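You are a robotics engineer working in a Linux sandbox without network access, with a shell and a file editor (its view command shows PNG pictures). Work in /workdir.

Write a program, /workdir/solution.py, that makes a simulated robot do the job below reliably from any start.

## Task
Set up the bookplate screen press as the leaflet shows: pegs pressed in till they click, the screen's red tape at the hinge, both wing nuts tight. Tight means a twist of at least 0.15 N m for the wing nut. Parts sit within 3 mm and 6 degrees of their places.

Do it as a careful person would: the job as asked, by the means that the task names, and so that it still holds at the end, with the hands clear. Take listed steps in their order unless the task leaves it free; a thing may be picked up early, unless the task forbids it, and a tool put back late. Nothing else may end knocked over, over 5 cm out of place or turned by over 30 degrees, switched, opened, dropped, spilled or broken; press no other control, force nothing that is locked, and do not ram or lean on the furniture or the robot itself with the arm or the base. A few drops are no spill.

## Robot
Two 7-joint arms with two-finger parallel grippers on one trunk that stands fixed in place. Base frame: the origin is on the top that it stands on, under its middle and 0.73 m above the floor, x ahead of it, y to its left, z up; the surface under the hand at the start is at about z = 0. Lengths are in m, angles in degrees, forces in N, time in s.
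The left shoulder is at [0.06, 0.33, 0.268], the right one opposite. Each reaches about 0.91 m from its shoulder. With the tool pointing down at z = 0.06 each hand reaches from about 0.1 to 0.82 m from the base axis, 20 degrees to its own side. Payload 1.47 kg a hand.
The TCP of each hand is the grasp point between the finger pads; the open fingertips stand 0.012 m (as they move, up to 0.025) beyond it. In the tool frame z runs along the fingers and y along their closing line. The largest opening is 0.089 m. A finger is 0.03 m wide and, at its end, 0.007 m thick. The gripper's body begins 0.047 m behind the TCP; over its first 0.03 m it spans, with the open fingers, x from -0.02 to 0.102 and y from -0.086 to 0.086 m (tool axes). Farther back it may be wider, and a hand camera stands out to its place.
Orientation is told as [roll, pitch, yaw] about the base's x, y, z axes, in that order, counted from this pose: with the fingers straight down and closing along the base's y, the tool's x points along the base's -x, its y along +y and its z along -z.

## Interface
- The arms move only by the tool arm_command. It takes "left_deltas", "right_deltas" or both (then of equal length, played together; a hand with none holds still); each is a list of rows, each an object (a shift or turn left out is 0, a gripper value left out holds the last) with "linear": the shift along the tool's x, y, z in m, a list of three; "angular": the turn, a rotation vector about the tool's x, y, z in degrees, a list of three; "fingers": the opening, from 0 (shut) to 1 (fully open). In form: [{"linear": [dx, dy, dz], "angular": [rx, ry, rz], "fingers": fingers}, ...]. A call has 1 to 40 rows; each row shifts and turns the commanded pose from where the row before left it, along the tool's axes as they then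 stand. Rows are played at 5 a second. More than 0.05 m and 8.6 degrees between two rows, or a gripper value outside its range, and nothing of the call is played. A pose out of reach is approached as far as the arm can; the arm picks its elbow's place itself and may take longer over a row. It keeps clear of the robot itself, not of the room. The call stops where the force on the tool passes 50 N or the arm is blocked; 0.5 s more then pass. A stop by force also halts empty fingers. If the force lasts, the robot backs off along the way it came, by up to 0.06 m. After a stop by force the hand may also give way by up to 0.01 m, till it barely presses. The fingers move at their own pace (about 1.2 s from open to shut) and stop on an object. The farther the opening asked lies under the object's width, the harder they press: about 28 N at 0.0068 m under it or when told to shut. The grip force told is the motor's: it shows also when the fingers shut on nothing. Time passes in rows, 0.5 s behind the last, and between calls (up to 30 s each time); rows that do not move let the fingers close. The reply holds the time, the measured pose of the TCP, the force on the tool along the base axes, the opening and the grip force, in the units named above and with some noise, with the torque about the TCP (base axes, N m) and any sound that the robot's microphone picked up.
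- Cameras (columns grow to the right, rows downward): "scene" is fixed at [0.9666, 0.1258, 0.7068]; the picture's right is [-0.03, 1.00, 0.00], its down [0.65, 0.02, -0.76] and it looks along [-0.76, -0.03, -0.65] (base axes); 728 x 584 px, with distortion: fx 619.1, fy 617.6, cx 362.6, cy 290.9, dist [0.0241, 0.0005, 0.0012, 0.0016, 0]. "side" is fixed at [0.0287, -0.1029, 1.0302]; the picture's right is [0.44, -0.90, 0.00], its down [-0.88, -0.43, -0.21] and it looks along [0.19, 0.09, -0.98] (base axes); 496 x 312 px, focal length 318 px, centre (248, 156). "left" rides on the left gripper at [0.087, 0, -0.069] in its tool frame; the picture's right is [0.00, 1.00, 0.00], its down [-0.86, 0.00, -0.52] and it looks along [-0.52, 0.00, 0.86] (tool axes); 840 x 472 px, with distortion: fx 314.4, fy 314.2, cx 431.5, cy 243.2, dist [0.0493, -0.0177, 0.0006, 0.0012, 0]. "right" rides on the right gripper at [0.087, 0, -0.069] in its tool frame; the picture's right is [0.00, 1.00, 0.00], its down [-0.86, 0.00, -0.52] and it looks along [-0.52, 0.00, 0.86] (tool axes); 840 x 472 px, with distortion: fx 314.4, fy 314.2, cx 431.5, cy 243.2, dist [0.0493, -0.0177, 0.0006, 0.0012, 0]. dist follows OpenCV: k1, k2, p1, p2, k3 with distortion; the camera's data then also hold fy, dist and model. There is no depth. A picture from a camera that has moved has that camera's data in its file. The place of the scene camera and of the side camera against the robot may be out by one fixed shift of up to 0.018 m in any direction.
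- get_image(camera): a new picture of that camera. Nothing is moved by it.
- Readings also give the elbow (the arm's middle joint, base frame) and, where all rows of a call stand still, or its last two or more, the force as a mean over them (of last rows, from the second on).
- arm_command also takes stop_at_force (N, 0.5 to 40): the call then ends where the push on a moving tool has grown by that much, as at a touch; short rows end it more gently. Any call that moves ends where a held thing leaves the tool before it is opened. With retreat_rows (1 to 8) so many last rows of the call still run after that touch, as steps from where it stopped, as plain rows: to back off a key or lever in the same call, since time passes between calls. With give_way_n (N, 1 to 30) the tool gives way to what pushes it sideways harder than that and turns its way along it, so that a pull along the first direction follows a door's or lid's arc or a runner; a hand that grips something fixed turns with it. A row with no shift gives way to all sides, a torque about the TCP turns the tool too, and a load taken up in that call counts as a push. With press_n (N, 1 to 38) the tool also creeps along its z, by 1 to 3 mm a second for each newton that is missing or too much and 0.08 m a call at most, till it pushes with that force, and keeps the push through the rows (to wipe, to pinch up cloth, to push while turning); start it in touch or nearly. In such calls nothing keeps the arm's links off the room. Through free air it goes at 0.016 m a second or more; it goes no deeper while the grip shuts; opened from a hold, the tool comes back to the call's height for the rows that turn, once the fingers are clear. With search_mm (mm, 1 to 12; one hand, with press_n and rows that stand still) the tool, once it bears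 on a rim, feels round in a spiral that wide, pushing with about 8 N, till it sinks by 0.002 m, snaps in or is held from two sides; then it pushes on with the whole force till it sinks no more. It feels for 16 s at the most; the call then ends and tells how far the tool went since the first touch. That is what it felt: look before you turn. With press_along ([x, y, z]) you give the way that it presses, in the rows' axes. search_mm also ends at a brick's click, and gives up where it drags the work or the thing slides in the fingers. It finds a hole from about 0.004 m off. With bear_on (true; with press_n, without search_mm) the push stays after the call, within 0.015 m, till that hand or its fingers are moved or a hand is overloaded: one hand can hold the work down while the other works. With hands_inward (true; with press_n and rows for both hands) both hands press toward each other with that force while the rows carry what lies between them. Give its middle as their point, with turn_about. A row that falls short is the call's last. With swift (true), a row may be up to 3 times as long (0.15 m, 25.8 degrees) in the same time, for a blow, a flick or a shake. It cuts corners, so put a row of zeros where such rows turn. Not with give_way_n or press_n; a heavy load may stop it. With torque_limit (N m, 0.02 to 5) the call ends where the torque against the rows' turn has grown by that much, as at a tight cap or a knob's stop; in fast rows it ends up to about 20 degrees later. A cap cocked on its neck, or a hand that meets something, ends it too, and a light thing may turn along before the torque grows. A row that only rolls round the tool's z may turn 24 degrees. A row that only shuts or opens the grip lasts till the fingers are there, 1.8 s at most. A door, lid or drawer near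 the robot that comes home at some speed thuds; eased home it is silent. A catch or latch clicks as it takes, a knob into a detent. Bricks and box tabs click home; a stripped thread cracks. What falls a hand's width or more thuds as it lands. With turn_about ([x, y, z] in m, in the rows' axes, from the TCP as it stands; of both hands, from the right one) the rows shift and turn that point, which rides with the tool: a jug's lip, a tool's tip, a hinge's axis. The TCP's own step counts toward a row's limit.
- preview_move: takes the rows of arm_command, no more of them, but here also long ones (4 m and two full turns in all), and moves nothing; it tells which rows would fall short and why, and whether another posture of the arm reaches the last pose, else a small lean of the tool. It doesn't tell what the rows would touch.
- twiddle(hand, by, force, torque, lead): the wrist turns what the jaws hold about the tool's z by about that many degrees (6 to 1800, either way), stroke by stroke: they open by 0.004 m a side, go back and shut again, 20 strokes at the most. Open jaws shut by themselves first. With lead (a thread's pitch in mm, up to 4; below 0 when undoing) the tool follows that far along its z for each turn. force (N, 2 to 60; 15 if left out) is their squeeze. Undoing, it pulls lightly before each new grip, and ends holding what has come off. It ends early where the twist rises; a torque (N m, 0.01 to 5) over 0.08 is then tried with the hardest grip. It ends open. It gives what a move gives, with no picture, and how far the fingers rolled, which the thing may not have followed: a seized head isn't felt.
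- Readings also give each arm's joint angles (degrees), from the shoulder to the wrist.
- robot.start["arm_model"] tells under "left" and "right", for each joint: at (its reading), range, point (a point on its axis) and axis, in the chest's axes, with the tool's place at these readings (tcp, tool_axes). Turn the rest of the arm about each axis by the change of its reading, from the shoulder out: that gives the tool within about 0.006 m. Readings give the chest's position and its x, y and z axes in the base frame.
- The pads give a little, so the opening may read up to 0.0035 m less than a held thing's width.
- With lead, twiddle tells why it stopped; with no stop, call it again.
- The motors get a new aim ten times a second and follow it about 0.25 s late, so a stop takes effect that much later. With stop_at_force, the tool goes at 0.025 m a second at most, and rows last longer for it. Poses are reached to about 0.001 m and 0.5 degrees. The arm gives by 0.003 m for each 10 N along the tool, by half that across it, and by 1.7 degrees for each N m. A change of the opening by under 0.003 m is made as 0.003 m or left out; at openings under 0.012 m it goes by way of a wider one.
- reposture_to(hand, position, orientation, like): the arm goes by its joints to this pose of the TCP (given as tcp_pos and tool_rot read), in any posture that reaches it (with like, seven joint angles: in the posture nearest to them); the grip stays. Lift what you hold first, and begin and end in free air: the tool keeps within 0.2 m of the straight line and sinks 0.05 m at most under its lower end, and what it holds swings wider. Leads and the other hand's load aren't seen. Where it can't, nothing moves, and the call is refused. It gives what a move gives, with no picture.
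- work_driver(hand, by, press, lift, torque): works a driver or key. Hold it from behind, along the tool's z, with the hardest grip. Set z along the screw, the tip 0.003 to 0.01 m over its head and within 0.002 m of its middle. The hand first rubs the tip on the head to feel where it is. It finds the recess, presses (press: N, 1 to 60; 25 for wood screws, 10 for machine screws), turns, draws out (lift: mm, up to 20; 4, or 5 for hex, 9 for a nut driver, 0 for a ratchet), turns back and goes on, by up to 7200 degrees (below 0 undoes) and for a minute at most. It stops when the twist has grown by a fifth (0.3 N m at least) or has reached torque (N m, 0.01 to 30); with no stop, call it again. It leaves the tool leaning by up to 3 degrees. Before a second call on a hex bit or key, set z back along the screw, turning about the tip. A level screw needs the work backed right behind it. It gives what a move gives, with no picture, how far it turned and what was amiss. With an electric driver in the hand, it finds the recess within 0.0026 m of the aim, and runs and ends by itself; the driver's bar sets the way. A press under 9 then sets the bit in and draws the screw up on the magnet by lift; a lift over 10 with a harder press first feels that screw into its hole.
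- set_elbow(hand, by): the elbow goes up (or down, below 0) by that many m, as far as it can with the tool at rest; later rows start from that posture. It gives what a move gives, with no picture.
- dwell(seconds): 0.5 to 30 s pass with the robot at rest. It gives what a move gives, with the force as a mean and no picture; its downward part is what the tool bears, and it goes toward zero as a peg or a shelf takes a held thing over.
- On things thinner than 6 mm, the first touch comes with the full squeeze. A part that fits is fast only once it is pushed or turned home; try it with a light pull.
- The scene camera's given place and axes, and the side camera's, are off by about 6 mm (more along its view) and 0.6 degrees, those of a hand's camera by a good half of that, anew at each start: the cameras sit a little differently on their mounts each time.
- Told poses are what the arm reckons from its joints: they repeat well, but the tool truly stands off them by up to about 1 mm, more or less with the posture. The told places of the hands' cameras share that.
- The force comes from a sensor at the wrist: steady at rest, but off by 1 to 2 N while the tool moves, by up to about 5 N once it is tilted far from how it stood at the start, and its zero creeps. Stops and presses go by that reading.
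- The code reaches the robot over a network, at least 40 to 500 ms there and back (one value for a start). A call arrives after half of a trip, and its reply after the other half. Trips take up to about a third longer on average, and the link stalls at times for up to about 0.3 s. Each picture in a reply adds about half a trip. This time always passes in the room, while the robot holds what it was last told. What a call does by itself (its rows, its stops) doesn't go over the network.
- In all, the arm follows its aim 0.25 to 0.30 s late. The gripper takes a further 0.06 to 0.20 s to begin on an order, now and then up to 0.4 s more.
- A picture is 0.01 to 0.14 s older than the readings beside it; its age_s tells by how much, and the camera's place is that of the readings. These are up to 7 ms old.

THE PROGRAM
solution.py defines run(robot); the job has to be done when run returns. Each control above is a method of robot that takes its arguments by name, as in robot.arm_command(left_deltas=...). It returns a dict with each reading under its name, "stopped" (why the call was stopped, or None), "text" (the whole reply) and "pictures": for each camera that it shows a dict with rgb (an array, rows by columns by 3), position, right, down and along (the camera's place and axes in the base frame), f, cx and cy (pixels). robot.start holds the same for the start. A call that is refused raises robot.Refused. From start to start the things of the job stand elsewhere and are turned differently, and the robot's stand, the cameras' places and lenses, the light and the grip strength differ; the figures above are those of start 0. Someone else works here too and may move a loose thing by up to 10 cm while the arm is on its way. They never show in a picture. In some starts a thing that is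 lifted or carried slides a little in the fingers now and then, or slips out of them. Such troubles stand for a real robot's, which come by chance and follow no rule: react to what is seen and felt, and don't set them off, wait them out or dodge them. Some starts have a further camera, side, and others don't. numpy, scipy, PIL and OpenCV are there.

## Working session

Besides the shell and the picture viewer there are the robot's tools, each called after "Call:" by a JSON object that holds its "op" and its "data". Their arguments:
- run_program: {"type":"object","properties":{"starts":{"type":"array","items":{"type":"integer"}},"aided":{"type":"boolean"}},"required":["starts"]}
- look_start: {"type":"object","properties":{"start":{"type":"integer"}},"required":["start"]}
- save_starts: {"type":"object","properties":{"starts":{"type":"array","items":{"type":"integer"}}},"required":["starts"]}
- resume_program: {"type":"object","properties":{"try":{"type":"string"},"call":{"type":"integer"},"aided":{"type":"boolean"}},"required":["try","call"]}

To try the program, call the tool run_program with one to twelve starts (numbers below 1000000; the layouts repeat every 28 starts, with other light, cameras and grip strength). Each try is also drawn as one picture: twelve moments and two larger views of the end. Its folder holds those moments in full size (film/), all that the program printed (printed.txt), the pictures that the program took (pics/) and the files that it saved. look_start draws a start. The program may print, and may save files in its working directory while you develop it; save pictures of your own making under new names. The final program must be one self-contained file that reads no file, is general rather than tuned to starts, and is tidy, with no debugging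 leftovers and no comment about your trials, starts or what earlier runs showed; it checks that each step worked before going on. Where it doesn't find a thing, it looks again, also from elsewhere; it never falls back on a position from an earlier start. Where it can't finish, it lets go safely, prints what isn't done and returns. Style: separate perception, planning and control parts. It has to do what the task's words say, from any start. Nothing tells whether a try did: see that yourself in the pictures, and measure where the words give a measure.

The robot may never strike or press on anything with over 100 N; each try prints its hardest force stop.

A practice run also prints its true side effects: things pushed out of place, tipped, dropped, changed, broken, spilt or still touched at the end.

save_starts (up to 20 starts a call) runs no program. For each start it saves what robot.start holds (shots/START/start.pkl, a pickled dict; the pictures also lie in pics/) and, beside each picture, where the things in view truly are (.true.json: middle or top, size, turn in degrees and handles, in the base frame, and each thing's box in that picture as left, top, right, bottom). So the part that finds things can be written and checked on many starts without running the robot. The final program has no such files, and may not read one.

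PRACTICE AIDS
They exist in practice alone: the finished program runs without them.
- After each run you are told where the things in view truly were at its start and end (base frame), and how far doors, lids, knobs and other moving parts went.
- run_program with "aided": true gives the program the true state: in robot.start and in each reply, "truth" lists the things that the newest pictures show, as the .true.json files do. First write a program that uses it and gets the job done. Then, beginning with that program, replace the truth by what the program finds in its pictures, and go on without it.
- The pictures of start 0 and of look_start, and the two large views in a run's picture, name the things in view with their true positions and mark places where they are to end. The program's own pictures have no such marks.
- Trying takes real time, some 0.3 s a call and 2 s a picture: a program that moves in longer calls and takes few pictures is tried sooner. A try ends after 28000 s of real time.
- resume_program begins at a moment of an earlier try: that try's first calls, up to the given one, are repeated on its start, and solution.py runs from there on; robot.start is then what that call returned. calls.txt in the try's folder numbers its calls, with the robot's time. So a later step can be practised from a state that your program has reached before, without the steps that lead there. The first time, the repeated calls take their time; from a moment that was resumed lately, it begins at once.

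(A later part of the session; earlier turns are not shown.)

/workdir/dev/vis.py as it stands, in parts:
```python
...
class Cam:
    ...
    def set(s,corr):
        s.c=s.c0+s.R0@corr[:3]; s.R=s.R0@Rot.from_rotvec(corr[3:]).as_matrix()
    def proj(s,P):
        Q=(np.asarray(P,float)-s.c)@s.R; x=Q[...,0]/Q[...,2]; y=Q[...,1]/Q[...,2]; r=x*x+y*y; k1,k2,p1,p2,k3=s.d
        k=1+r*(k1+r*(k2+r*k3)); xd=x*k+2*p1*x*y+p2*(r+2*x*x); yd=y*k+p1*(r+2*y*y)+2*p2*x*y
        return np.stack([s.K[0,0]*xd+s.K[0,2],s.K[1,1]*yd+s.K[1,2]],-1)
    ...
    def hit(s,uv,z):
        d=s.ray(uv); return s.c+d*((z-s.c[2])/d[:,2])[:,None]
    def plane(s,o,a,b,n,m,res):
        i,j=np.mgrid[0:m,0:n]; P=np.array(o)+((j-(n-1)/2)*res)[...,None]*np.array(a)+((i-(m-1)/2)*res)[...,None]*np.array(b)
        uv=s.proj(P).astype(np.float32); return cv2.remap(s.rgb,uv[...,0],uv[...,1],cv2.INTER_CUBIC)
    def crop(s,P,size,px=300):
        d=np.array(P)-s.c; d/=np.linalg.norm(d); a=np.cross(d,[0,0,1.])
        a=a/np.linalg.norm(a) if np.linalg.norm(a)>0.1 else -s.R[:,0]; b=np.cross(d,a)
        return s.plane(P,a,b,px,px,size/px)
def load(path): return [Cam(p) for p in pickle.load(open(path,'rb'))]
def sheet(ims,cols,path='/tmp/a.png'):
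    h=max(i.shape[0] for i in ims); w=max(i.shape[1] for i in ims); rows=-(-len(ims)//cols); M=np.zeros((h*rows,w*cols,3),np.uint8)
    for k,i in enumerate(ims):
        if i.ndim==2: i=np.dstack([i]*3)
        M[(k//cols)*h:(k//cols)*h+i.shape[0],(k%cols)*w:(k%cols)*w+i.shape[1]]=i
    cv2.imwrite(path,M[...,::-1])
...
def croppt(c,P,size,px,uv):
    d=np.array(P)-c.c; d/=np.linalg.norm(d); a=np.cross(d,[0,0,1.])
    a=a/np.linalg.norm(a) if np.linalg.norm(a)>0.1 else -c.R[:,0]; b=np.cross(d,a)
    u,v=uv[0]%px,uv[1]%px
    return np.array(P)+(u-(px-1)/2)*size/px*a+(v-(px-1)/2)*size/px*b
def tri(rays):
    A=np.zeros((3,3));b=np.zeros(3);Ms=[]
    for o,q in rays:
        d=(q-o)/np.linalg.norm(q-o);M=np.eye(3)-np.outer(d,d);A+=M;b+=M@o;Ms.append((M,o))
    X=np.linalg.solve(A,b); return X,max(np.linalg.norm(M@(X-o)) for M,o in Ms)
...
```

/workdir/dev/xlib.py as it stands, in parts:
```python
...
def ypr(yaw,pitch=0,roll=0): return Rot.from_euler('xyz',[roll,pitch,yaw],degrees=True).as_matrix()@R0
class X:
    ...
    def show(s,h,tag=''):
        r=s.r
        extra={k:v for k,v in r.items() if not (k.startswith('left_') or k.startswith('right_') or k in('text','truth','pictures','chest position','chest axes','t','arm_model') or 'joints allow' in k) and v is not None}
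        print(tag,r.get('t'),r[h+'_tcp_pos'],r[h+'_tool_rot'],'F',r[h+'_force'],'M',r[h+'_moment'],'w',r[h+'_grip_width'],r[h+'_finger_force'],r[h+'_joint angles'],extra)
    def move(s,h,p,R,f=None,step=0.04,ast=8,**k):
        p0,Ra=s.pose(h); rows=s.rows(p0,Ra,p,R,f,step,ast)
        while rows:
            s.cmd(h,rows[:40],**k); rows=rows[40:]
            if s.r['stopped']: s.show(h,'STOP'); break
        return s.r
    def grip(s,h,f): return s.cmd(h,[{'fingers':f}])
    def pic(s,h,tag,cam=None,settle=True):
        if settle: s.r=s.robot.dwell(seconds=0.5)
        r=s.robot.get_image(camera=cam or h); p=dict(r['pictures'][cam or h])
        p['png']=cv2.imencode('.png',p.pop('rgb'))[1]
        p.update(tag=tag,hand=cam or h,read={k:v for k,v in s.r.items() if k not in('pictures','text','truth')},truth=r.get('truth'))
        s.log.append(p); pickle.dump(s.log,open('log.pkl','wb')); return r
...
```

```bash
cd /workdir; d=$(ls -d runs/*_start0 | tail -1); echo $d; cut -c1-330 $d/printed.txt | sed -e 's/ M \[[^]]*\]//' | grep -v "^right_\|^chest\|^pre"
```

```text
runs/006_start0
 7.5 [0.2758, -0.2743, 0.2007] [14.3, -28.6, 38.2] F [0.0, 0.0, 0.0] w 0.0889 0.1 [52.5, -115.8, -57.2, 170.2, -49.8, 91.1, -175.5] {'right hand out of reach, approached as far as the arm can': 'row 8 (row 8: joint 2, 7 at its end (1 is at the shoulder); short by 0.01 m and 8.0 degrees)'}
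 9.1 [0.3001, -0.0005, 0.0997] [0.1, -0.1, 89.9] F [0.1, -0.2, 0.5] w 0.0889 0.1 [31.6, 0.5, 22.5, 139.8, -0.3, 39.9, -35.9] {}
pole 30.3 [0.1626, 0.0925, 0.2948] [-0.2, -35.0, -149.8] F [-0.2, 0.5, 0.1] w 0.0889 0.1 [30.1, -39.0, 4.6, 143.3, 33.7, 93.0, 59.9] {}
pole 32.9 [0.0839, 0.1002, 0.3141] [0.1, -19.9, -129.8] F [-0.1, 0.1, 0.2] w 0.0889 0.0 [28.1, -67.0, 18.2, 148.2, 36.9, 97.6, 90.5] {}
[0.1, 0.0, 0.2] every row is in reach
[0.05, 0.03, 0.2] every row is in reach
[0.0, 0.0, 0.3] every row is in reach
[0.06, 0.068, 0.03] left hand would fall short: row 2 (row 2: the arm would meet the robot's body; short by 0.006 m and 0.0 degrees; no clear posture reaches the last pose from here)
[0.06, 0.04, 0.03] left hand would fall short: row 2 (row 2: the arm would meet the robot's body; short by 0.009 m and 0.0 degrees; no clear posture reaches the last pose from here)
leaf 40.9 [0.5891, 0.423, 0.3556] [0.5, -9.8, -69.9] F [0.0, -0.3, 0.5] w 0.0889 0.1 [30.6, 16.7, -54.7, 83.0, 23.4, 87.5, 86.1] {}
leaf 43.5 [0.4995, 0.4401, 0.3657] [-0.1, -20.3, -39.7] F [-0.2, -0.3, -0.3] w 0.0889 0.1 [33.8, -21.5, -46.8, 113.2, 0.6, 69.3, 127.5] {}
rp 49.2 [0.3503, 0.5802, 0.1195] [0.0, -0.1, -150.2] F [0.2, -0.4, 0.5] w 0.0889 0.0 [-31.4, -6.8, -9.3, 143.9, -1.7, 42.9, -9.6] {}
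rp 50.5 [0.35, 0.5798, 0.1199] [0.0, 0.0, -150.1] F [-0.2, -0.1, 0.2] w 0.0889 0.0 [-57.6, -7.2, 16.9, 144.1, 3.0, 42.9, -13.1] {}
rp 51.8 [0.3502, 0.5804, 0.12] [-0.1, 0.0, -150.1] F [0.3, -0.2, 0.3] w 0.0889 0.0 [-32.5, -6.9, -8.3, 143.9, -1.6, 42.9, -9.7] {}
STOP 58.1 [0.35, 0.5798, 0.0123] [0.0, 0.0, -150.1] F [0.0, -0.4, 0.8] w 0.0889 0.8 [-32.4, 10.6, -7.7, 147.2, 3.7, 22.4, -13.5] {'stopped': "stopped in row 13 (left hand): the force on the tool changed by as much as was asked; the commanded pose now lies on the row's line, as far along as the tool got", 'stop
touch 59.1 [0.35, 0.5798, 0.0123] [0.0, 0.0, -150.1] F [0.1, -0.4, 0.6] w 0.0889 0.1 [-32.4, 10.6, -7.7, 147.2, 3.6, 22.4, -13.5] {}
STOP 64.9 [0.3498, 0.58, 0.0195] [0.0, 0.0, -149.6] F [-0.1, -0.7, 1.0] w 0.0669 0.1 [-32.1, 9.2, -8.2, 147.2, 3.2, 23.8, -12.7] {'stopped': "stopped in row 10 (left hand): the force on the tool changed by as much as was asked; the commanded pose now lies on the row's line, as far along as the tool got", 'sto
touch 66.0 [0.3498, 0.58, 0.0195] [0.0, 0.0, -149.6] F [0.1, -0.6, 0.8] w 0.0669 0.7 [-32.1, 9.2, -8.2, 147.2, 3.3, 23.8, -12.7] {}
STOP 71.3 [0.3504, 0.5801, 0.0238] [0.0, 0.0, -150.1] F [0.2, -0.2, 0.4] w 0.0441 0.1 [-31.9, 8.5, -8.4, 147.1, 3.0, 24.6, -13.0] {'stopped': "stopped in row 8 (left hand): the force on the tool changed by as much as was asked; the commanded pose now lies on the row's line, as far along as the tool got", 'sto
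touch 72.3 [0.3504, 0.5801, 0.0239] [0.0, 0.0, -150.1] F [0.2, -0.2, 0.4] w 0.0441 0.1 [-31.9, 8.5, -8.4, 147.1, 3.0, 24.6, -13.0] {}
STOP 77.7 [0.3496, 0.5799, 0.0254] [0.0, 0.0, -150.1] F [0.0, -0.3, 0.8] w 0.0239 0.1 [-31.8, 8.1, -8.5, 147.2, 2.9, 24.8, -13.0] {'stopped': "stopped in row 7 (left hand): the force on the tool changed by as much as was asked; the commanded pose now lies on the row's line, as far along as the tool got", 'st
touch 78.8 [0.3496, 0.5799, 0.0254] [0.0, 0.0, -150.1] F [-0.1, -0.2, 0.7] w 0.0239 0.1 [-31.8, 8.1, -8.5, 147.2, 2.9, 24.8, -13.0] {}
STOP 83.9 [0.3506, 0.5797, 0.0254] [0.0, 0.0, -150.1] F [0.1, -0.4, 0.9] w 0.0141 0.0 [-31.7, 8.2, -8.6, 147.1, 2.9, 24.8, -12.9] {'stopped': "stopped in row 7 (left hand): the force on the tool changed by as much as was asked; the commanded pose now lies on the row's line, as far along as the tool got", 'sto
touch 85.0 [0.3505, 0.5797, 0.0254] [0.0, 0.0, -150.1] F [0.2, -0.3, 0.7] w 0.0141 0.0 [-31.7, 8.2, -8.6, 147.1, 2.9, 24.8, -12.9] {}
STOP 90.2 [0.3496, 0.5803, 0.0246] [0.0, 0.0, -149.6] F [0.1, -0.2, 0.2] w 0.0 22.2 [-31.7, 8.3, -8.7, 147.1, 3.0, 24.7, -12.7] {'stopped': "stopped in row 7 (left hand): the force on the tool changed by as much as was asked; the commanded pose now lies on the row's line, as far along as the tool got", 'stop
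touch 91.3 [0.3497, 0.5804, 0.0246] [0.0, 0.0, -149.6] F [0.1, -0.3, 0.2] w 0.0 22.0 [-31.7, 8.3, -8.7, 147.1, 3.0, 24.7, -12.7] {}
t: 91.3
left_tcp_pos: [0.3497, 0.5804, 0.0246]
left_tool_rot: [0.0, 0.0, -149.6]
left_force: [0.1, -0.3, 0.2]
left_mean force: [0.05, -0.28, 0.3]
left_moment: [0.02, 0.0, -0.01]
left_grip_width: 0.0
left_finger_force: 22.0
left_joint angles: [-31.7, 8.3, -8.7, 147.1, 3.0, 24.7, -12.7]
left_elbow: [0.1359, 0.3861, 0.5499]
up20 92.1 [0.3491, 0.5796, 0.0444] [0.0, 0.0, -149.6] F [0.0, -0.3, 0.3] w 0.0 22.0 [-31.4, 4.5, -9.3, 147.3, 1.5, 28.3, -11.5] {}
pushed 95.3 [0.3508, 0.5809, 0.0243] [0.0, 0.0, -150.1] F [-4.9, -4.4, 15.5] w 0.0 22.2 [-31.5, 8.5, -8.8, 146.9, 3.2, 24.7, -13.2] {}
zero 96.5 [0.3508, 0.5809, 0.0243] [0.0, 0.0, -150.1] F [-5.2, -4.5, 16.2] w 0.0 22.3 [-31.5, 8.5, -8.8, 146.9, 3.2, 24.7, -13.3] {}
up20 97.2 [0.3501, 0.5805, 0.0387] [0.0, -0.1, -150.1] F [0.0, -0.2, 0.0] w 0.0 22.8 [-31.2, 5.8, -9.3, 147.0, 2.0, 27.4, -12.4] {}
zero 101.8 [0.3505, 0.5801, 0.0244] [0.0, 0.0, -150.1] F [-4.5, -4.4, 13.4] w 0.0 22.5 [-31.3, 8.4, -9.0, 147.1, 3.2, 24.7, -13.2] {}
up20 102.6 [0.3496, 0.5794, 0.038] [0.0, -0.1, -150.1] F [0.1, 0.0, 0.2] w 0.0 22.3 [-31.0, 5.8, -9.5, 147.2, 2.0, 27.2, -12.3] {}
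spin 105.8 [0.3506, 0.5808, 0.1502] [-0.2, -0.2, 41.9] F [-0.1, -0.5, 0.0] w 0.0889 0.0 [-12.8, -11.7, -27.7, 141.7, -6.9, 48.7, -173.6] {}
spin 109.2 [0.3505, 0.5806, 0.1505] [0.1, -0.1, 18.0] F [0.2, -0.4, 0.2] w 0.0889 0.1 [-43.0, -10.4, 2.2, 141.8, 0.4, 48.4, 156.9] {}
spin 111.1 [0.3495, 0.5803, 0.1501] [0.3, 0.1, -150.2] F [0.2, -0.4, 0.2] w 0.0889 0.1 [-31.0, -10.6, -9.8, 141.9, -2.0, 48.5, -9.5] {}
rp 112.6 [0.2997, 0.33, 0.1496] [-0.2, 0.2, 179.8] F [0.1, -0.1, 0.2] w 0.0889 0.1 [0.1, -44.5, 0.1, 166.9, -0.2, 57.4, 0.0] {}
refused [0.2, 0.33, 0.15] [0, 25, 180] it found no way there; nothing moved
rp 113.9 [0.1698, 0.3298, 0.0998] [-0.3, -30.0, -179.9] F [0.0, -0.3, 0.4] w 0.0889 0.1 [0.2, -36.4, 0.1, 170.7, 0.0, 75.7, 0.3] {}
refused [0.17, 0.33, 0.1] [0, 0, 180] it found no way there; nothing moved
```

```bash
cd /workdir; cat > /tmp/c.py <<'E'
import sys; sys.path.insert(0,'dev')
from vis import *
C=load('runs/006_start0/log.pkl'); corr=pickle.load(open('dev/corr0.pkl','rb'))
for c in C: c.set(corr[c.p['hand']])
print([(i,c.p['tag']) for i,c in enumerate(C)])
ims=[C[k].crop([0.3,0,0.15],0.22,300) for k in (0,2,3,4)]+[C[k].crop([0,0,0.08],0.26,300) for k in (5,6)]+[C[k].crop([0.62,0.3,0.12],0.4,300) for k in (7,8)]
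sheet(ims,4)
E
python3 /tmp/c.py
```

```text
[(0, 'grip'), (1, 'grip'), (2, 'grip'), (3, 'grip'), (4, 'grip'), (5, 'pole'), (6, 'pole'), (7, 'leaf'), (8, 'leaf'), (9, 'x')]
```

View /tmp/a.png

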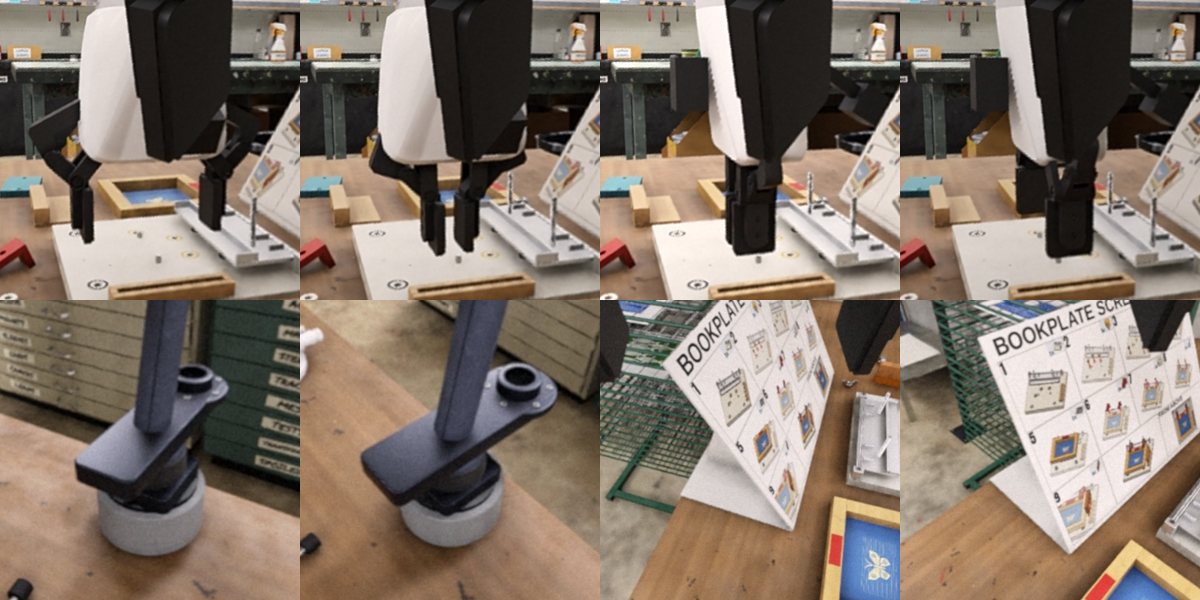

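```bash
cd /workdir; cat > /tmp/c.py <<'E'
import sys; sys.path.insert(0,'dev')
from vis import *
np.set_printoptions(precision=1,suppress=True,linewidth=150)
C=load('runs/006_start0/log.pkl'); corr=pickle.load(open('dev/corr0.pkl','rb'))
for c in C: c.set(corr[c.p['hand']])
def T(n,P,S,**k):
    X,e=tri([(C[int(a[1:])].c,croppt(C[int(a[1:])],P,S,300,uv)) for a,uv in k.items()]); print(n,X*1e3,round(e*1e3,2))
P=[0,0,0.08]
T('br front -y',P,.26,c5=(76,461),c6=(362,453))
T('br front +y',P,.26,c5=(116,484),c6=(392,489))
T('ring',P,.26,c5=(195,374),c6=(517,375))
T('pole foot',P,.26,c5=(152,424),c6=(453,430))
T('pole top',P,.26,c5=(170,302),c6=(478,302))
T('base',P,.26,c5=(152,495),c6=(452,493))
P=[0.62,0.3,0.12]
T('leaf top',P,.4,c7=(665,363),c8=(978,337))
T('leaf bot',P,.4,c7=(792,529),c8=(1067,553))
T('leaf back',P,.4,c7=(680,498),c8=(963,490))
print(C[7].hit(C[7].proj(croppt(C[7],P,.4,300,(792,529))),0),C[7].hit(C[7].proj(croppt(C[7],P,.4,300,(680,498))),0))
E
python3 /tmp/c.py
cat > /tmp/t.py <<'E'
def run(robot):
    x=X(robot); L='left'; Rr='right'
    x.move(Rr,[0.3,-0.3,0.25],ypr(-90)); x.move(L,[0.3,0.2,0.22],ypr(90))
    x.move(Rr,[0.3,-0.3,0.25],ypr(-180)); x.move(Rr,[0.3,-0.25,0.2],ypr(-270))
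    x.move(Rr,[0.3,-0.12,0.12],ypr(-270,-45)); x.show(Rr)
    x.move(L,[0.3,0.04,0.12],ypr(180)); x.show(L)
    for f in (1,0.16):
        x.grip(L,f); x.pic(Rr,'grip')
    x.move(L,[0.3,0.04,0.12],ypr(270)); x.pic(Rr,'grip')
    for f in (0.5,1):
        x.grip(L,f); x.pic(Rr,'grip')
    x.move(L,[0.3,0.04,0.12],ypr(90,0)); 
E
sed -i '$d' /tmp/t.py; cat dev/xlib.py /tmp/t.py > solution.py
```

```text
br front -y [ 68.9 -23.8 104.9] 0.41
br front +y [67.2 11.3 94.9] 1.07
ring [-73.7   4.4 123.4] 2.45
pole foot [ -1.6   2.  105.5] 0.64
pole top [-29.5  -2.  201.8] 4.2
base [ 5.6  8.  32.8] 2.54
leaf top [684.9 339.6 266.2] 0.07
leaf bot [540.1 347.   11.6] 1.87
leaf back [687.9 391.1  79.5] 15.2
[[0.5 0.3 0. ]] [[0.7 0.3 0. ]]
```

Call:
{"op": "run_program", "data": {"starts": [0], "aided": true}}

```text
start 0: the program ran to its end; ended at 31 s after 21 calls; force stops 0; side effects: none; picture: runs/007_start0/film.png
truly, at the start (base frame, m): teal platen middle [0.218, 0.487, 0.006], turned -98.0 degrees; bookplate screen middle [0.411, 0.36, 0.01], turned -90.0 degrees; red clamp jaw middle [0.102, 0.18, 0.005], turned -146.0 degrees; white spacer middle [0.499, -0.184, 0.005], turned -28.0 degrees; red clamp jaw middle [0.19, 0.162, 0.005], turned -69.0 degrees; white spacer middle [0.194, 0.081, 0.005], turned 175.0 degrees; small squeegee middle [0.384, -0.07, 0.026], turned -94.0 degrees; yellow register peg middle [0.302, -0.049, 0.016], turned -95.0 degrees; yellow register peg middle [0.298, -0.093, 0.016], turned -95.0 degrees; yellow register peg middle [0.172, -0.217, 0.007], turned -94.0 degrees; black rest peg middle [0.254, -0.067, 0.016], turned -95.0 degrees; black rest peg middle [0.136, -0.044, 0.008], turned 10.0 degrees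; wing nut middle [0.483, -0.033, 0.01], turned -74.0 degrees; wing nut middle [0.405, -0.156, 0.007], turned -163.0 degrees; hinge bar middle [0.427, 0.13, 0.034], turned to -0.0 degrees (shut 0.0, open 70.0); leaflet middle [0.625, 0.13, 0.133], turned -92.0 degrees
truly, at the end (base frame, m): teal platen middle [0.218, 0.487, 0.006], turned -98.0 degrees; bookplate screen middle [0.411, 0.36, 0.01], turned -90.0 degrees; red clamp jaw middle [0.102, 0.18, 0.005], turned -146.0 degrees; white spacer middle [0.499, -0.184, 0.005], turned -28.0 degrees; red clamp jaw middle [0.19, 0.162, 0.005], turned -69.0 degrees; white spacer middle [0.194, 0.081, 0.005], turned 175.0 degrees; small squeegee middle [0.384, -0.07, 0.026], turned -94.0 degrees; yellow register peg middle [0.302, -0.049, 0.016], turned -95.0 degrees; yellow register peg middle [0.298, -0.093, 0.016], turned -95.0 degrees; yellow register peg middle [0.172, -0.217, 0.007], turned -94.0 degrees; black rest peg middle [0.254, -0.067, 0.016], turned -95.0 degrees; black rest peg middle [0.136, -0.044, 0.008], turned 10.0 degrees; wing nut middle [0.483, -0.033, 0.01], turned -74.0 degrees; wing nut middle [0.405, -0.156, 0.007], turned -163.0 degrees; peg rack middle [0.288, -0.116, 0.011], turned -95.0 degrees; screen press board middle [0.356, 0.12, 0.02], turned -90.0 degrees
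truly, parts that move: hinge bar turns from 0 (shut) to 70 (open) degrees: -0 at the start, -0 to -0 on the way, -0 at the end
 13.9 [0.3003, -0.1199, 0.1197] [0.3, -45.0, 89.9] F [-0.1, 0.0, -0.2] M [0.02, -0.03, -0.01] w 0.0889 0.1 [-10.5, -27.8, 30.2, 167.1, 78.9, 57.2, 49.3] {}
 17.0 [0.2995, 0.0394, 0.1211] [0.2, -0.4, -179.9] F [-0.1, 0.0, 0.4] M [0.01, -0.01, 0.0] w 0.0889 0.0 [9.4, -10.7, 41.0, 144.9, 10.7, 43.8, 42.3] {}
```

```bash
cd /workdir; cat > /tmp/c.py <<'E'
import sys,glob; sys.path.insert(0,'dev')
from vis import *
C=load(sorted(glob.glob('runs/*_start0'))[-1]+'/log.pkl'); corr=pickle.load(open('dev/corr0.pkl','rb'))
ims=[]
for c in C:
    c.set(corr[c.p['hand']]); p=np.array(c.p['read']['left_tcp_pos'])
    im=c.plane(p+[0,0,0.06],[1,0,0],[0,0,-1],400,400,0.0005); im=(255*(im/255.)**0.55).astype(np.uint8)
    for k in range(0,400,40):
        im[k,::4]=(0,255,0); im[::4,k]=(0,255,0)
    im[320,::2]=(255,0,0); im[::2,200]=(255,0,0)
    ims.append(im); print(c.c-p)
sheet(ims,3)
E
python3 /tmp/c.py
```

```text
[ 0.00121439 -0.27022595 -0.01273625]
[ 0.00121439 -0.27022595 -0.01263625]
[ 0.00071439 -0.27072595 -0.01123625]
[ 0.00071437 -0.27072595 -0.01123621]
[ 0.00061441 -0.27072591 -0.01113625]
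```

View /tmp/a.png

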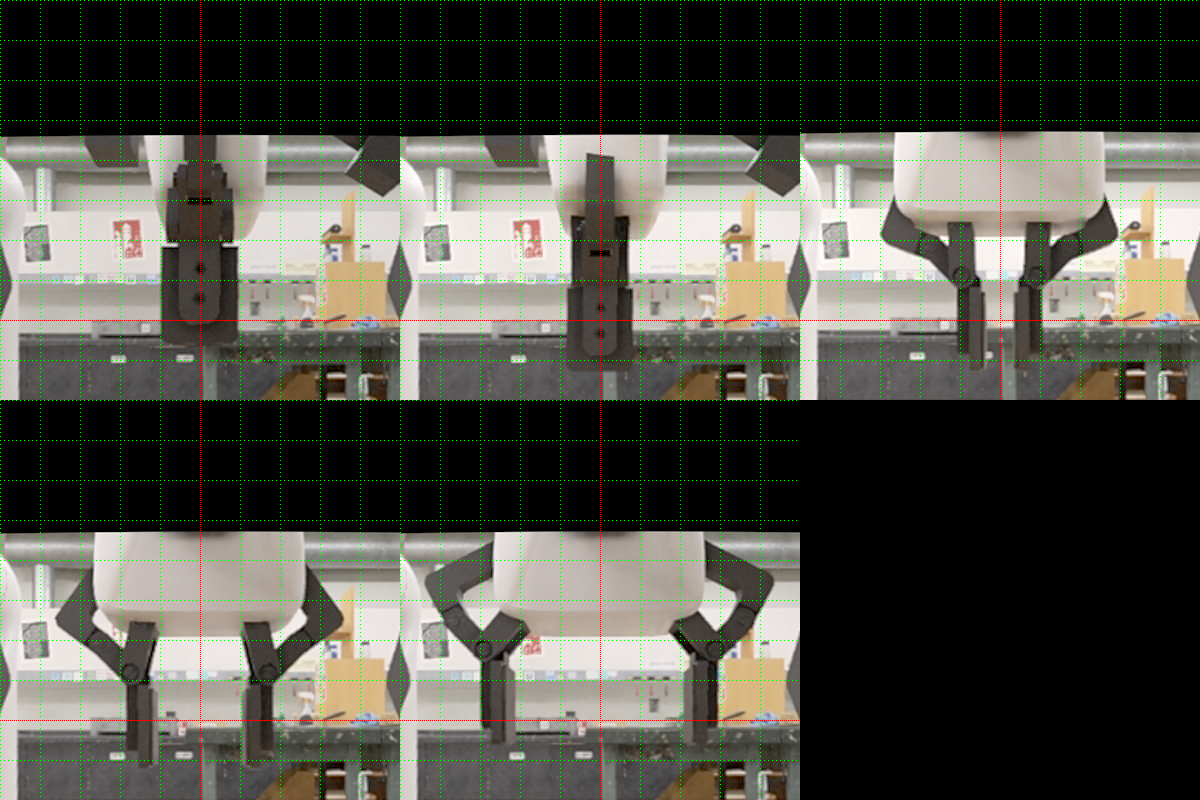

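```bash
cd /workdir
mkdir -p src; cat > src/00_head.py <<'E'
"""Sets up the bookplate screen press in the order of its leaflet.

The file has five parts: geometry and dimensions, perception, planning, control and the job.
Lengths are in metres, angles in degrees, forces in newtons; a pose is a 4 x 4 matrix.
"""
import itertools
from dataclasses import dataclass, field

import cv2
import numpy as np
from scipy.optimize import least_squares
from scipy.spatial.transform import Rotation


class Trouble(Exception):
    """A step did not work out."""


# ======================================================================================
# Geometry
# ======================================================================================

MM = 0.001


def rigid(rotation=np.eye(3), position=(0, 0, 0)):
    pose = np.eye(4)
    pose[:3, :3], pose[:3, 3] = rotation, position
    return pose


def shift(x=0.0, y=0.0, z=0.0):
    return rigid(position=(x, y, z))


def turn(axis, degrees):
    i, j = {"x": (1, 2), "y": (2, 0), "z": (0, 1)}[axis]
    cos, sin = np.cos(np.radians(degrees)), np.sin(np.radians(degrees))
    pose = np.eye(4)
    pose[i, i], pose[i, j], pose[j, i], pose[j, j] = cos, -sin, sin, cos
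    return pose


def nudge(step):
    """The pose of a shift (step[:3]) and a rotation vector in radians (step[3:])."""
    return rigid(cv2.Rodrigues(np.array(step[3:], float))[0], step[:3])


def invert(pose):
    return rigid(pose[:3, :3].T, -pose[:3, :3].T @ pose[:3, 3])


def transform(pose, points):
    return np.asarray(points, float) @ pose[:3, :3].T + pose[:3, 3]


def difference(a, b):
    """The shift and the rotation vector (degrees) that take pose a to pose b, in a's axes."""
    step = invert(a) @ b
    return step[:3, 3], Rotation.from_matrix(step[:3, :3]).as_rotvec(degrees=True)


def gap(a, b):
    """Distance and angle between two poses."""
    return tuple(float(np.linalg.norm(part)) for part in difference(a, b))


def blend(a, b, share):
    linear, angular = difference(a, b)
    return a @ nudge(share * np.r_[linear, np.radians(angular)])


def heading(pose, axis=0):
    """Compass direction of one of a pose's axes."""
    return float(np.degrees(np.arctan2(pose[1, axis], pose[0, axis])))


def slant(pose):
    """Angle between a pose's z axis and the vertical, up or down."""
    return float(np.degrees(np.arccos(min(1.0, abs(pose[2, 2])))))


def box(x, y, z):
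    """Corners of a box from its three ranges in millimetres."""
    return np.array(list(itertools.product(x, y, z)), float) * MM


def drum(radius, z, centre=(0, 0), sides=24):
    """Corners of an upright cylinder; all in millimetres."""
    angles = np.linspace(0, 2 * np.pi, sides, endpoint=False)
    ring = np.c_[np.cos(angles), np.sin(angles)] * radius + centre
    return np.array([(x, y, height) for height in z for x, y in ring]) * MM


DOWN = turn("y", 180)

E
cat > src/10_shapes.py <<'E'

# ======================================================================================
# Dimensions
# ======================================================================================

# The press board's frame lies on the table under the middle of the hinge; x points from the
# pegs to the hinge.
BOARD_TOP = 20 * MM
YELLOW_HOLES = np.array([(-85, 25, 20), (-85, -25, 20), (-122, 54, 20)]) * MM
BLACK_HOLES = np.array([(-187, 68, 20), (-187, -68, 20)]) * MM
RINGS = np.vstack([YELLOW_HOLES, BLACK_HOLES])
RING_RADIUS = 8.15 * MM
STUD_TIPS = np.array([(-32, 55, 84), (-32, -55, 84)]) * MM
BOARD = [box((-212, 10), (-125, 105), (0, 20)),
         box((-65, 7), (-101, 101), (20, 34)),
         box((-47, 7), (-101, 101), (34, 43)),
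         box((-185, -80), (-121, -99), (20, 32)),
         box((-35, -29), (52, 58), (34, 84)),
         box((-35, -29), (-58, -52), (34, 84))]

# The leaflet's frame lies under the middle of its lower edge; x points away from the press.
LEAFLET_LEAN = 30.0
LEAFLET_FACE = transform(turn("y", LEAFLET_LEAN), box((0, 4), (-210, 210), (2, 307)))
LEAFLET = [(turn("y", LEAFLET_LEAN), box((0, 90), (-210, 210), (0, 307))),
           (np.eye(4), box((0, 195), (-210, 210), (0, 8)))]

# The robot's camera mast, in the base frame.
MAST = [(np.eye(4), box((-2, 2), (-2, 2), (-50, 0)), 47 * MM),
        (np.eye(4), box((-100, 70), (-25, 25), (88, 108)), 0),
        (np.eye(4), box((-32, 32), (-32, 32), (30, 90)), 0),
        (shift(z=0.1) @ turn("y", -12), box((-18, 18), (-16, 16), (0, 900)), 0)]

MAX_OPENING = 89 * MM
PAD_HALF_WIDTH = 15.5 * MM
CAMERA_SEAT = np.array([87, 0, -69]) * MM


def finger_reach(opening):
    """How far the fingertips stand beyond the TCP; they swing on 55 mm links."""
    return 25.4 * MM - 55 * MM + np.sqrt((55 * MM) ** 2 - (opening / 2 - 9 * MM) ** 2)


def finger_boxes(opening):
    """Pad, backing and knuckle of both fingers in the tool frame."""
    side, tip = opening / 2 / MM, finger_reach(opening) / MM
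    return [box(x, sign * (side + np.array(y)), tip + np.array(z))
            for x, y, z in (((-15.5, 15.5), (0, 7), (-42, 0)),
                            ((-9, 9), (7, 13), (-50, -8)),
                            ((-15, 15), (0, 19), (-70, -42)),
                            ((-12, 12), (19, 50 - side / 5), (-88, -56)))
            for sign in (1, -1)]


HAND_BOXES = [box((-24, 24), (-53, 53), (-65, -42)),
              box((-37, 37), (-55, 55), (-150, -65)),
              box((72, 103), (-18, 18), (-112, -61)),
              box((37, 72), (-18, 18), (-130, -85))]

E
cat > src/30_planning.py <<'E'

# ======================================================================================
# Planning
# ======================================================================================

@dataclass
class Block:
    """An obstacle: a box with rounded edges, given by its middle's pose and its half sizes."""
    pose: np.ndarray
    half: np.ndarray
    radius: float = 0.0

    @classmethod
    def around(cls, pose, corners, radius=0.0):
        low, high = corners.min(0), corners.max(0)
        return cls(pose @ shift(*(low + high) / 2), (high - low) / 2, radius)

    def distance(self, points):
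        excess = np.abs((points - self.pose[:3, 3]) @ self.pose[:3, :3]) - self.half
        outside = np.linalg.norm(np.maximum(excess, 0), axis=-1)
        return outside + np.minimum(excess.max(-1), 0) - self.radius


def skin(corners, spacing):
    """Points spread over the surface of the box around some corners."""
    ticks = [np.linspace(a, b, int(np.ceil((b - a) / spacing)) + 1)
             for a, b in zip(corners.min(0), corners.max(0))]
    grid = np.stack(np.meshgrid(*ticks, indexing="ij"), -1)
    inner = np.zeros(grid.shape[:3], bool)
    inner[1:-1, 1:-1, 1:-1] = True
    return grid[~inner]


def hand_skin(opening, spacing=6 * MM):
    """Points on the fingers and on the rest of the hand, in the tool frame."""
    fingers = finger_boxes(opening)
    return (np.vstack([skin(b, spacing) for b in fingers[:4]]),
            np.vstack([skin(b, max(spacing, 16 * MM)) for b in fingers[4:] + HAND_BOXES]))


def clearance(points, blocks, radius=0.0, enough=0.05):
    """The least distance from some spheres to the blocks, capped at what is enough."""
    points = points.reshape(-1, 3)
    middle = (points.min(0) + points.max(0)) / 2
    spread = np.linalg.norm(points - middle, axis=1).max() + radius + enough
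    return min([enough] + [float(block.distance(points).min()) - radius for block in blocks
                           if block.distance(middle) < spread])


class Kinematics:
    """One arm's joints: forward and inverse, for many postures at once."""
    LINK_RADIUS = 0.055

    def __init__(self, start, side):
        model = start["arm_model"][side]
        chest = rigid(np.array(start["chest axes"]).T, start["chest position"])
        self.zero = np.array(model["at"], float)
        self.low, self.high = np.array(model["range"], float).T
        self.points = transform(chest, model["point"])
        self.axes = np.array(model["axis"]) @ chest[:3, :3].T
        self.axes /= np.linalg.norm(self.axes, axis=1, keepdims=True)
        axes = Rotation.from_matrix(np.array(model["tool_axes"]).T).as_matrix()
        self.tool = chest @ rigid(axes, model["tcp"])
        self.base = self.points[0]
        self.sense = np.sign(self.axes[0, 2])

    def forward(self, joints):
        """Tool poses, and each joint's point and axis, for rows of joint angles."""
        angles = np.radians(np.atleast_2d(joints) - self.zero)
        chain = np.tile(np.eye(4), (len(angles), 1, 1))
        points, axes = np.empty((2, len(angles), 7, 3))
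        for k, (point, axis) in enumerate(zip(self.points, self.axes)):
            points[:, k] = chain[:, :3, :3] @ point + chain[:, :3, 3]
            axes[:, k] = chain[:, :3, :3] @ axis
            cross, angle = np.cross(np.eye(3), axis), angles[:, k, None, None]
            link = np.tile(np.eye(4), (len(angles), 1, 1))
            link[:, :3, :3] += np.sin(angle) * cross + (1 - np.cos(angle)) * (cross @ cross)
            link[:, :3, 3] = point - link[:, :3, :3] @ point
            chain = chain @ link
        return chain @ self.tool, points, axes

    def solve(self, targets, seed=None):
        """Elbow-up postures for tool poses, and whether each reaches its pose."""
        targets = np.reshape(targets, (-1, 4, 4))
        joints = self._guess(targets) if seed is None else np.broadcast_to(seed, (len(targets), 7))
        free = np.array([1, 1, 0.1, 1, 1, 1, 1])
        for _ in range(30):
            tools, points, axes = self.forward(joints)
            spin = targets[:, :3, :3] @ tools[:, :3, :3].transpose(0, 2, 1)
            error = np.c_[targets[:, :3, 3] - tools[:, :3, 3],
                          0.3 * Rotation.from_matrix(spin).as_rotvec()]
            reached = np.linalg.norm(error, axis=1) < 0.5 * MM
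            if reached.all():
                break
            levers = np.cross(axes, tools[:, None, :3, 3] - points)
            slopes = np.concatenate([levers, 0.3 * axes], axis=2) * free[:, None]
            normal = slopes.transpose(0, 2, 1) @ slopes + 1e-4 * np.eye(6)
            step = np.degrees(slopes @ np.linalg.solve(normal, error[..., None]))[..., 0] * free
            step /= np.maximum(1, np.abs(step).max(1, keepdims=True) / 20)
            joints = joints + step
            if seed is None:
                joints[:, 6] = (joints[:, 6] + 180) % 360 - 180
            joints[:, :6] = np.clip(joints[:, :6], self.low[:6], self.high[:6])
        return joints, reached

    def _guess(self, targets):
        wrist = targets[:, :3, 3] - 0.22 * targets[:, :3, 2] - self.base
        joints = np.tile([0.0, -10, 0, 135, 0, 55, 0], (len(targets), 1))
        joints[:, 0] = self.sense * np.degrees(np.arctan2(wrist[:, 1], wrist[:, 0]))
        tools, _, axes = self.forward(joints)
        spin = tools[:, :3, :3].transpose(0, 2, 1) @ targets[:, :3, :3]
        twist = np.arctan2(spin[:, 1, 0] - spin[:, 0, 1], spin[:, 0, 0] + spin[:, 1, 1])
        joints[:, 6] = np.degrees(twist) * np.sign((axes[:, 6] * tools[:, :3, 2]).sum(1))
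        return joints

    def strain(self, joints):
        """Zero for an easy posture; one and more near a joint's end or a singular posture."""
        joints = np.atleast_2d(joints)
        easy = np.array([(-120, 120), (-60, 55), (-40, 40), (60, 160), (-70, 70), (30, 110),
                         (-140, 140)])
        hard = np.array([(-170, 170), (-100, 90), (-100, 100), (20, 177), (-130, 130), (10, 160),
                         (-168, 168)])
        share = (joints[..., None] - easy) / (hard - easy)
        return (np.maximum(share, 0) ** 2).max((1, 2))

    def link_spheres(self, joints):
        """Middles of the spheres that fill the upper arm, the forearm and the wrist."""
        _, points, _ = self.forward(joints)
        shares = np.linspace(0, 1, 7)[:, None]
        return np.concatenate([points[:, a, None] * (1 - shares) + points[:, b, None] * shares
                               for a, b in ((1, 3), (3, 4), (4, 6))], axis=1)

    def column(self):
        """The fixed foot of the arm."""
        foot = shift(*self.base[:2])
        return [Block.around(foot, box((0, 0), (0, 0), (0, 170)), 48 * MM),
                Block.around(foot, box((0, 0), (0, 0), (220, 280)), 68 * MM),
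                Block.around(foot, box((0, 0), (0, 0), (-80, -50)), 78 * MM),
                Block.around(foot, box((-100, -40), (-30, 30), (0, 70)))]

E
cat > dev/build.sh <<'E'
#!/bin/bash
cd /workdir; cat src/*.py "$@" > solution.py; python3 -m py_compile solution.py
E
chmod +x dev/build.sh; dev/build.sh; cat > /tmp/k.py <<'E'
import pickle,time,sys; sys.path.insert(0,'.')
from solution import *
np.set_printoptions(precision=1,suppress=True,linewidth=150)
st=pickle.load(open('shots/0/start.pkl','rb'))
K={s:Kinematics(st,s) for s in('left','right')}
print(K['left'].forward([-31.4, -6.8, -9.3, 143.9, -1.7, 42.9, -9.6])[0][0,:3,3]*1e3)
print(K['right'].forward([-10.5, -27.8, 30.2, 167.1, 78.9, 57.2, 49.3])[0][0,:3,3]*1e3)
# handover search: A right (camera away from B), B left
res=[]
C=[(x,y,h,a,z) for x in(.2,.25,.3,.35,.4,.45) for y in(-.1,0,.1) for h in range(0,360,30) for a in(30,45,60) for z in(.12,)]
A=np.array([shift(x,y,z)@turn('z',h)@turn('y',-a)@DOWN for x,y,h,a,z in C])
Bs={f:A@turn('y',90)@turn('z',f) for f in(0,180)}
t=time.time(); qa,oa=K['right'].solve(A); print(time.time()-t,len(A),oa.mean())
for f,B in Bs.items():
    qb,ob=K['left'].solve(B); s=np.maximum(K['right'].strain(qa),K['left'].strain(qb))+10*~(oa&ob)
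    print(f,B[0][:3,:3].round(2).tolist())
    for i in np.argsort(s)[:6]: print(C[i],s[i].round(2),qa[i],qb[i])
E
python3 /tmp/k.py
```

```text
[350.2 580.1 119.7]
[ 299.9 -119.8  120. ]
0.06409502029418945 648 0.9490740740740741
0 [[-0.5, 0.0, -0.87], [0.0, 1.0, 0.0], [0.87, 0.0, -0.5]]
(0.45, -0.1, 210, 45, 0.12) 0.0 [ 30.4  42.6  -0.   76.7   0.3 105.7   0.3] [ 62.6  31.1  -0.  100.3 -52.   63.6 123.2]
(0.45, -0.1, 240, 45, 0.12) 0.0 [ 38.9  38.7   0.   83.8 -15.  100.2 -18. ] [ 62.5  47.4  -0.   71.5 -36.6  89.5 132.3]
(0.35, 0, 210, 45, 0.12) 0.0 [ 43.2  38.1  -0.   84.4   9.5 101.5  11.3] [ 67.6  10.    0.1 130.7 -53.3  60.9 134. ]
(0.45, -0.1, 210, 30, 0.12) 0.0 [30.4 28.1 -0.  96.4  0.2 85.5  0.3] [ 67.3  36.6  -0.   97.8 -63.2  74.2 132.6]
(0.35, 0, 180, 60, 0.12) 0.0 [ 32.3  42.4  -0.   85.   28.8 106.1  26.2] [ 54.9  -2.5   0.1 144.6 -53.3  30.8 100.1]
(0.25, 0, 180, 45, 0.12) 0.0 [ 42.8  17.3  -0.1 118.3  29.   81.8  28.6] [ 79.2  -6.9   0.2 151.7 -66.6  49.2 131.6]
180 [[0.5, 0.0, -0.87], [0.0, -1.0, 0.0], [-0.87, -0.0, -0.5]]
(0.2, 0.1, 0, 60, 0.12) 0.0 [ 96.3  15.8   0.1 130.  -67.3  69.  -36.8] [ 43.  -11.6  -0.1 148.8  21.7  67.2  30.1]
(0.2, -0.1, 300, 60, 0.12) 0.0 [ 85.3  12.4   0.1 132.9 -29.5  89.7 -18.9] [69.5 27.6 -0.  97.3  4.7 84.8  7.8]
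(0.45, 0.1, 300, 45, 0.12) 0.0 [ 62.5  47.4  -0.   71.5 -36.6  89.5 -47.7] [ 38.9  38.7   0.   83.8 -15.  100.2 -17.9]
(0.2, 0.1, 210, 30, 0.12) 0.0 [ 63.8  23.3  -0.  104.5  16.5  78.3  26.6] [ 95.8   0.5   0.2 149.4 -45.4  79.8 -24.4]
(0.2, 0.1, 210, 45, 0.12) 0.0 [60.4 35.  -0.  90.3 21.1 95.1 24.5] [ 88.5 -12.1   0.2 155.1 -41.6  68.9 -34.5]
(0.45, 0, 300, 60, 0.12) 0.0 [ 61.2  38.7   0.   93.1 -47.8  90.1 -39.7] [ 44.1  38.5  -0.   79.7  -7.9  90.7 -14. ]
```

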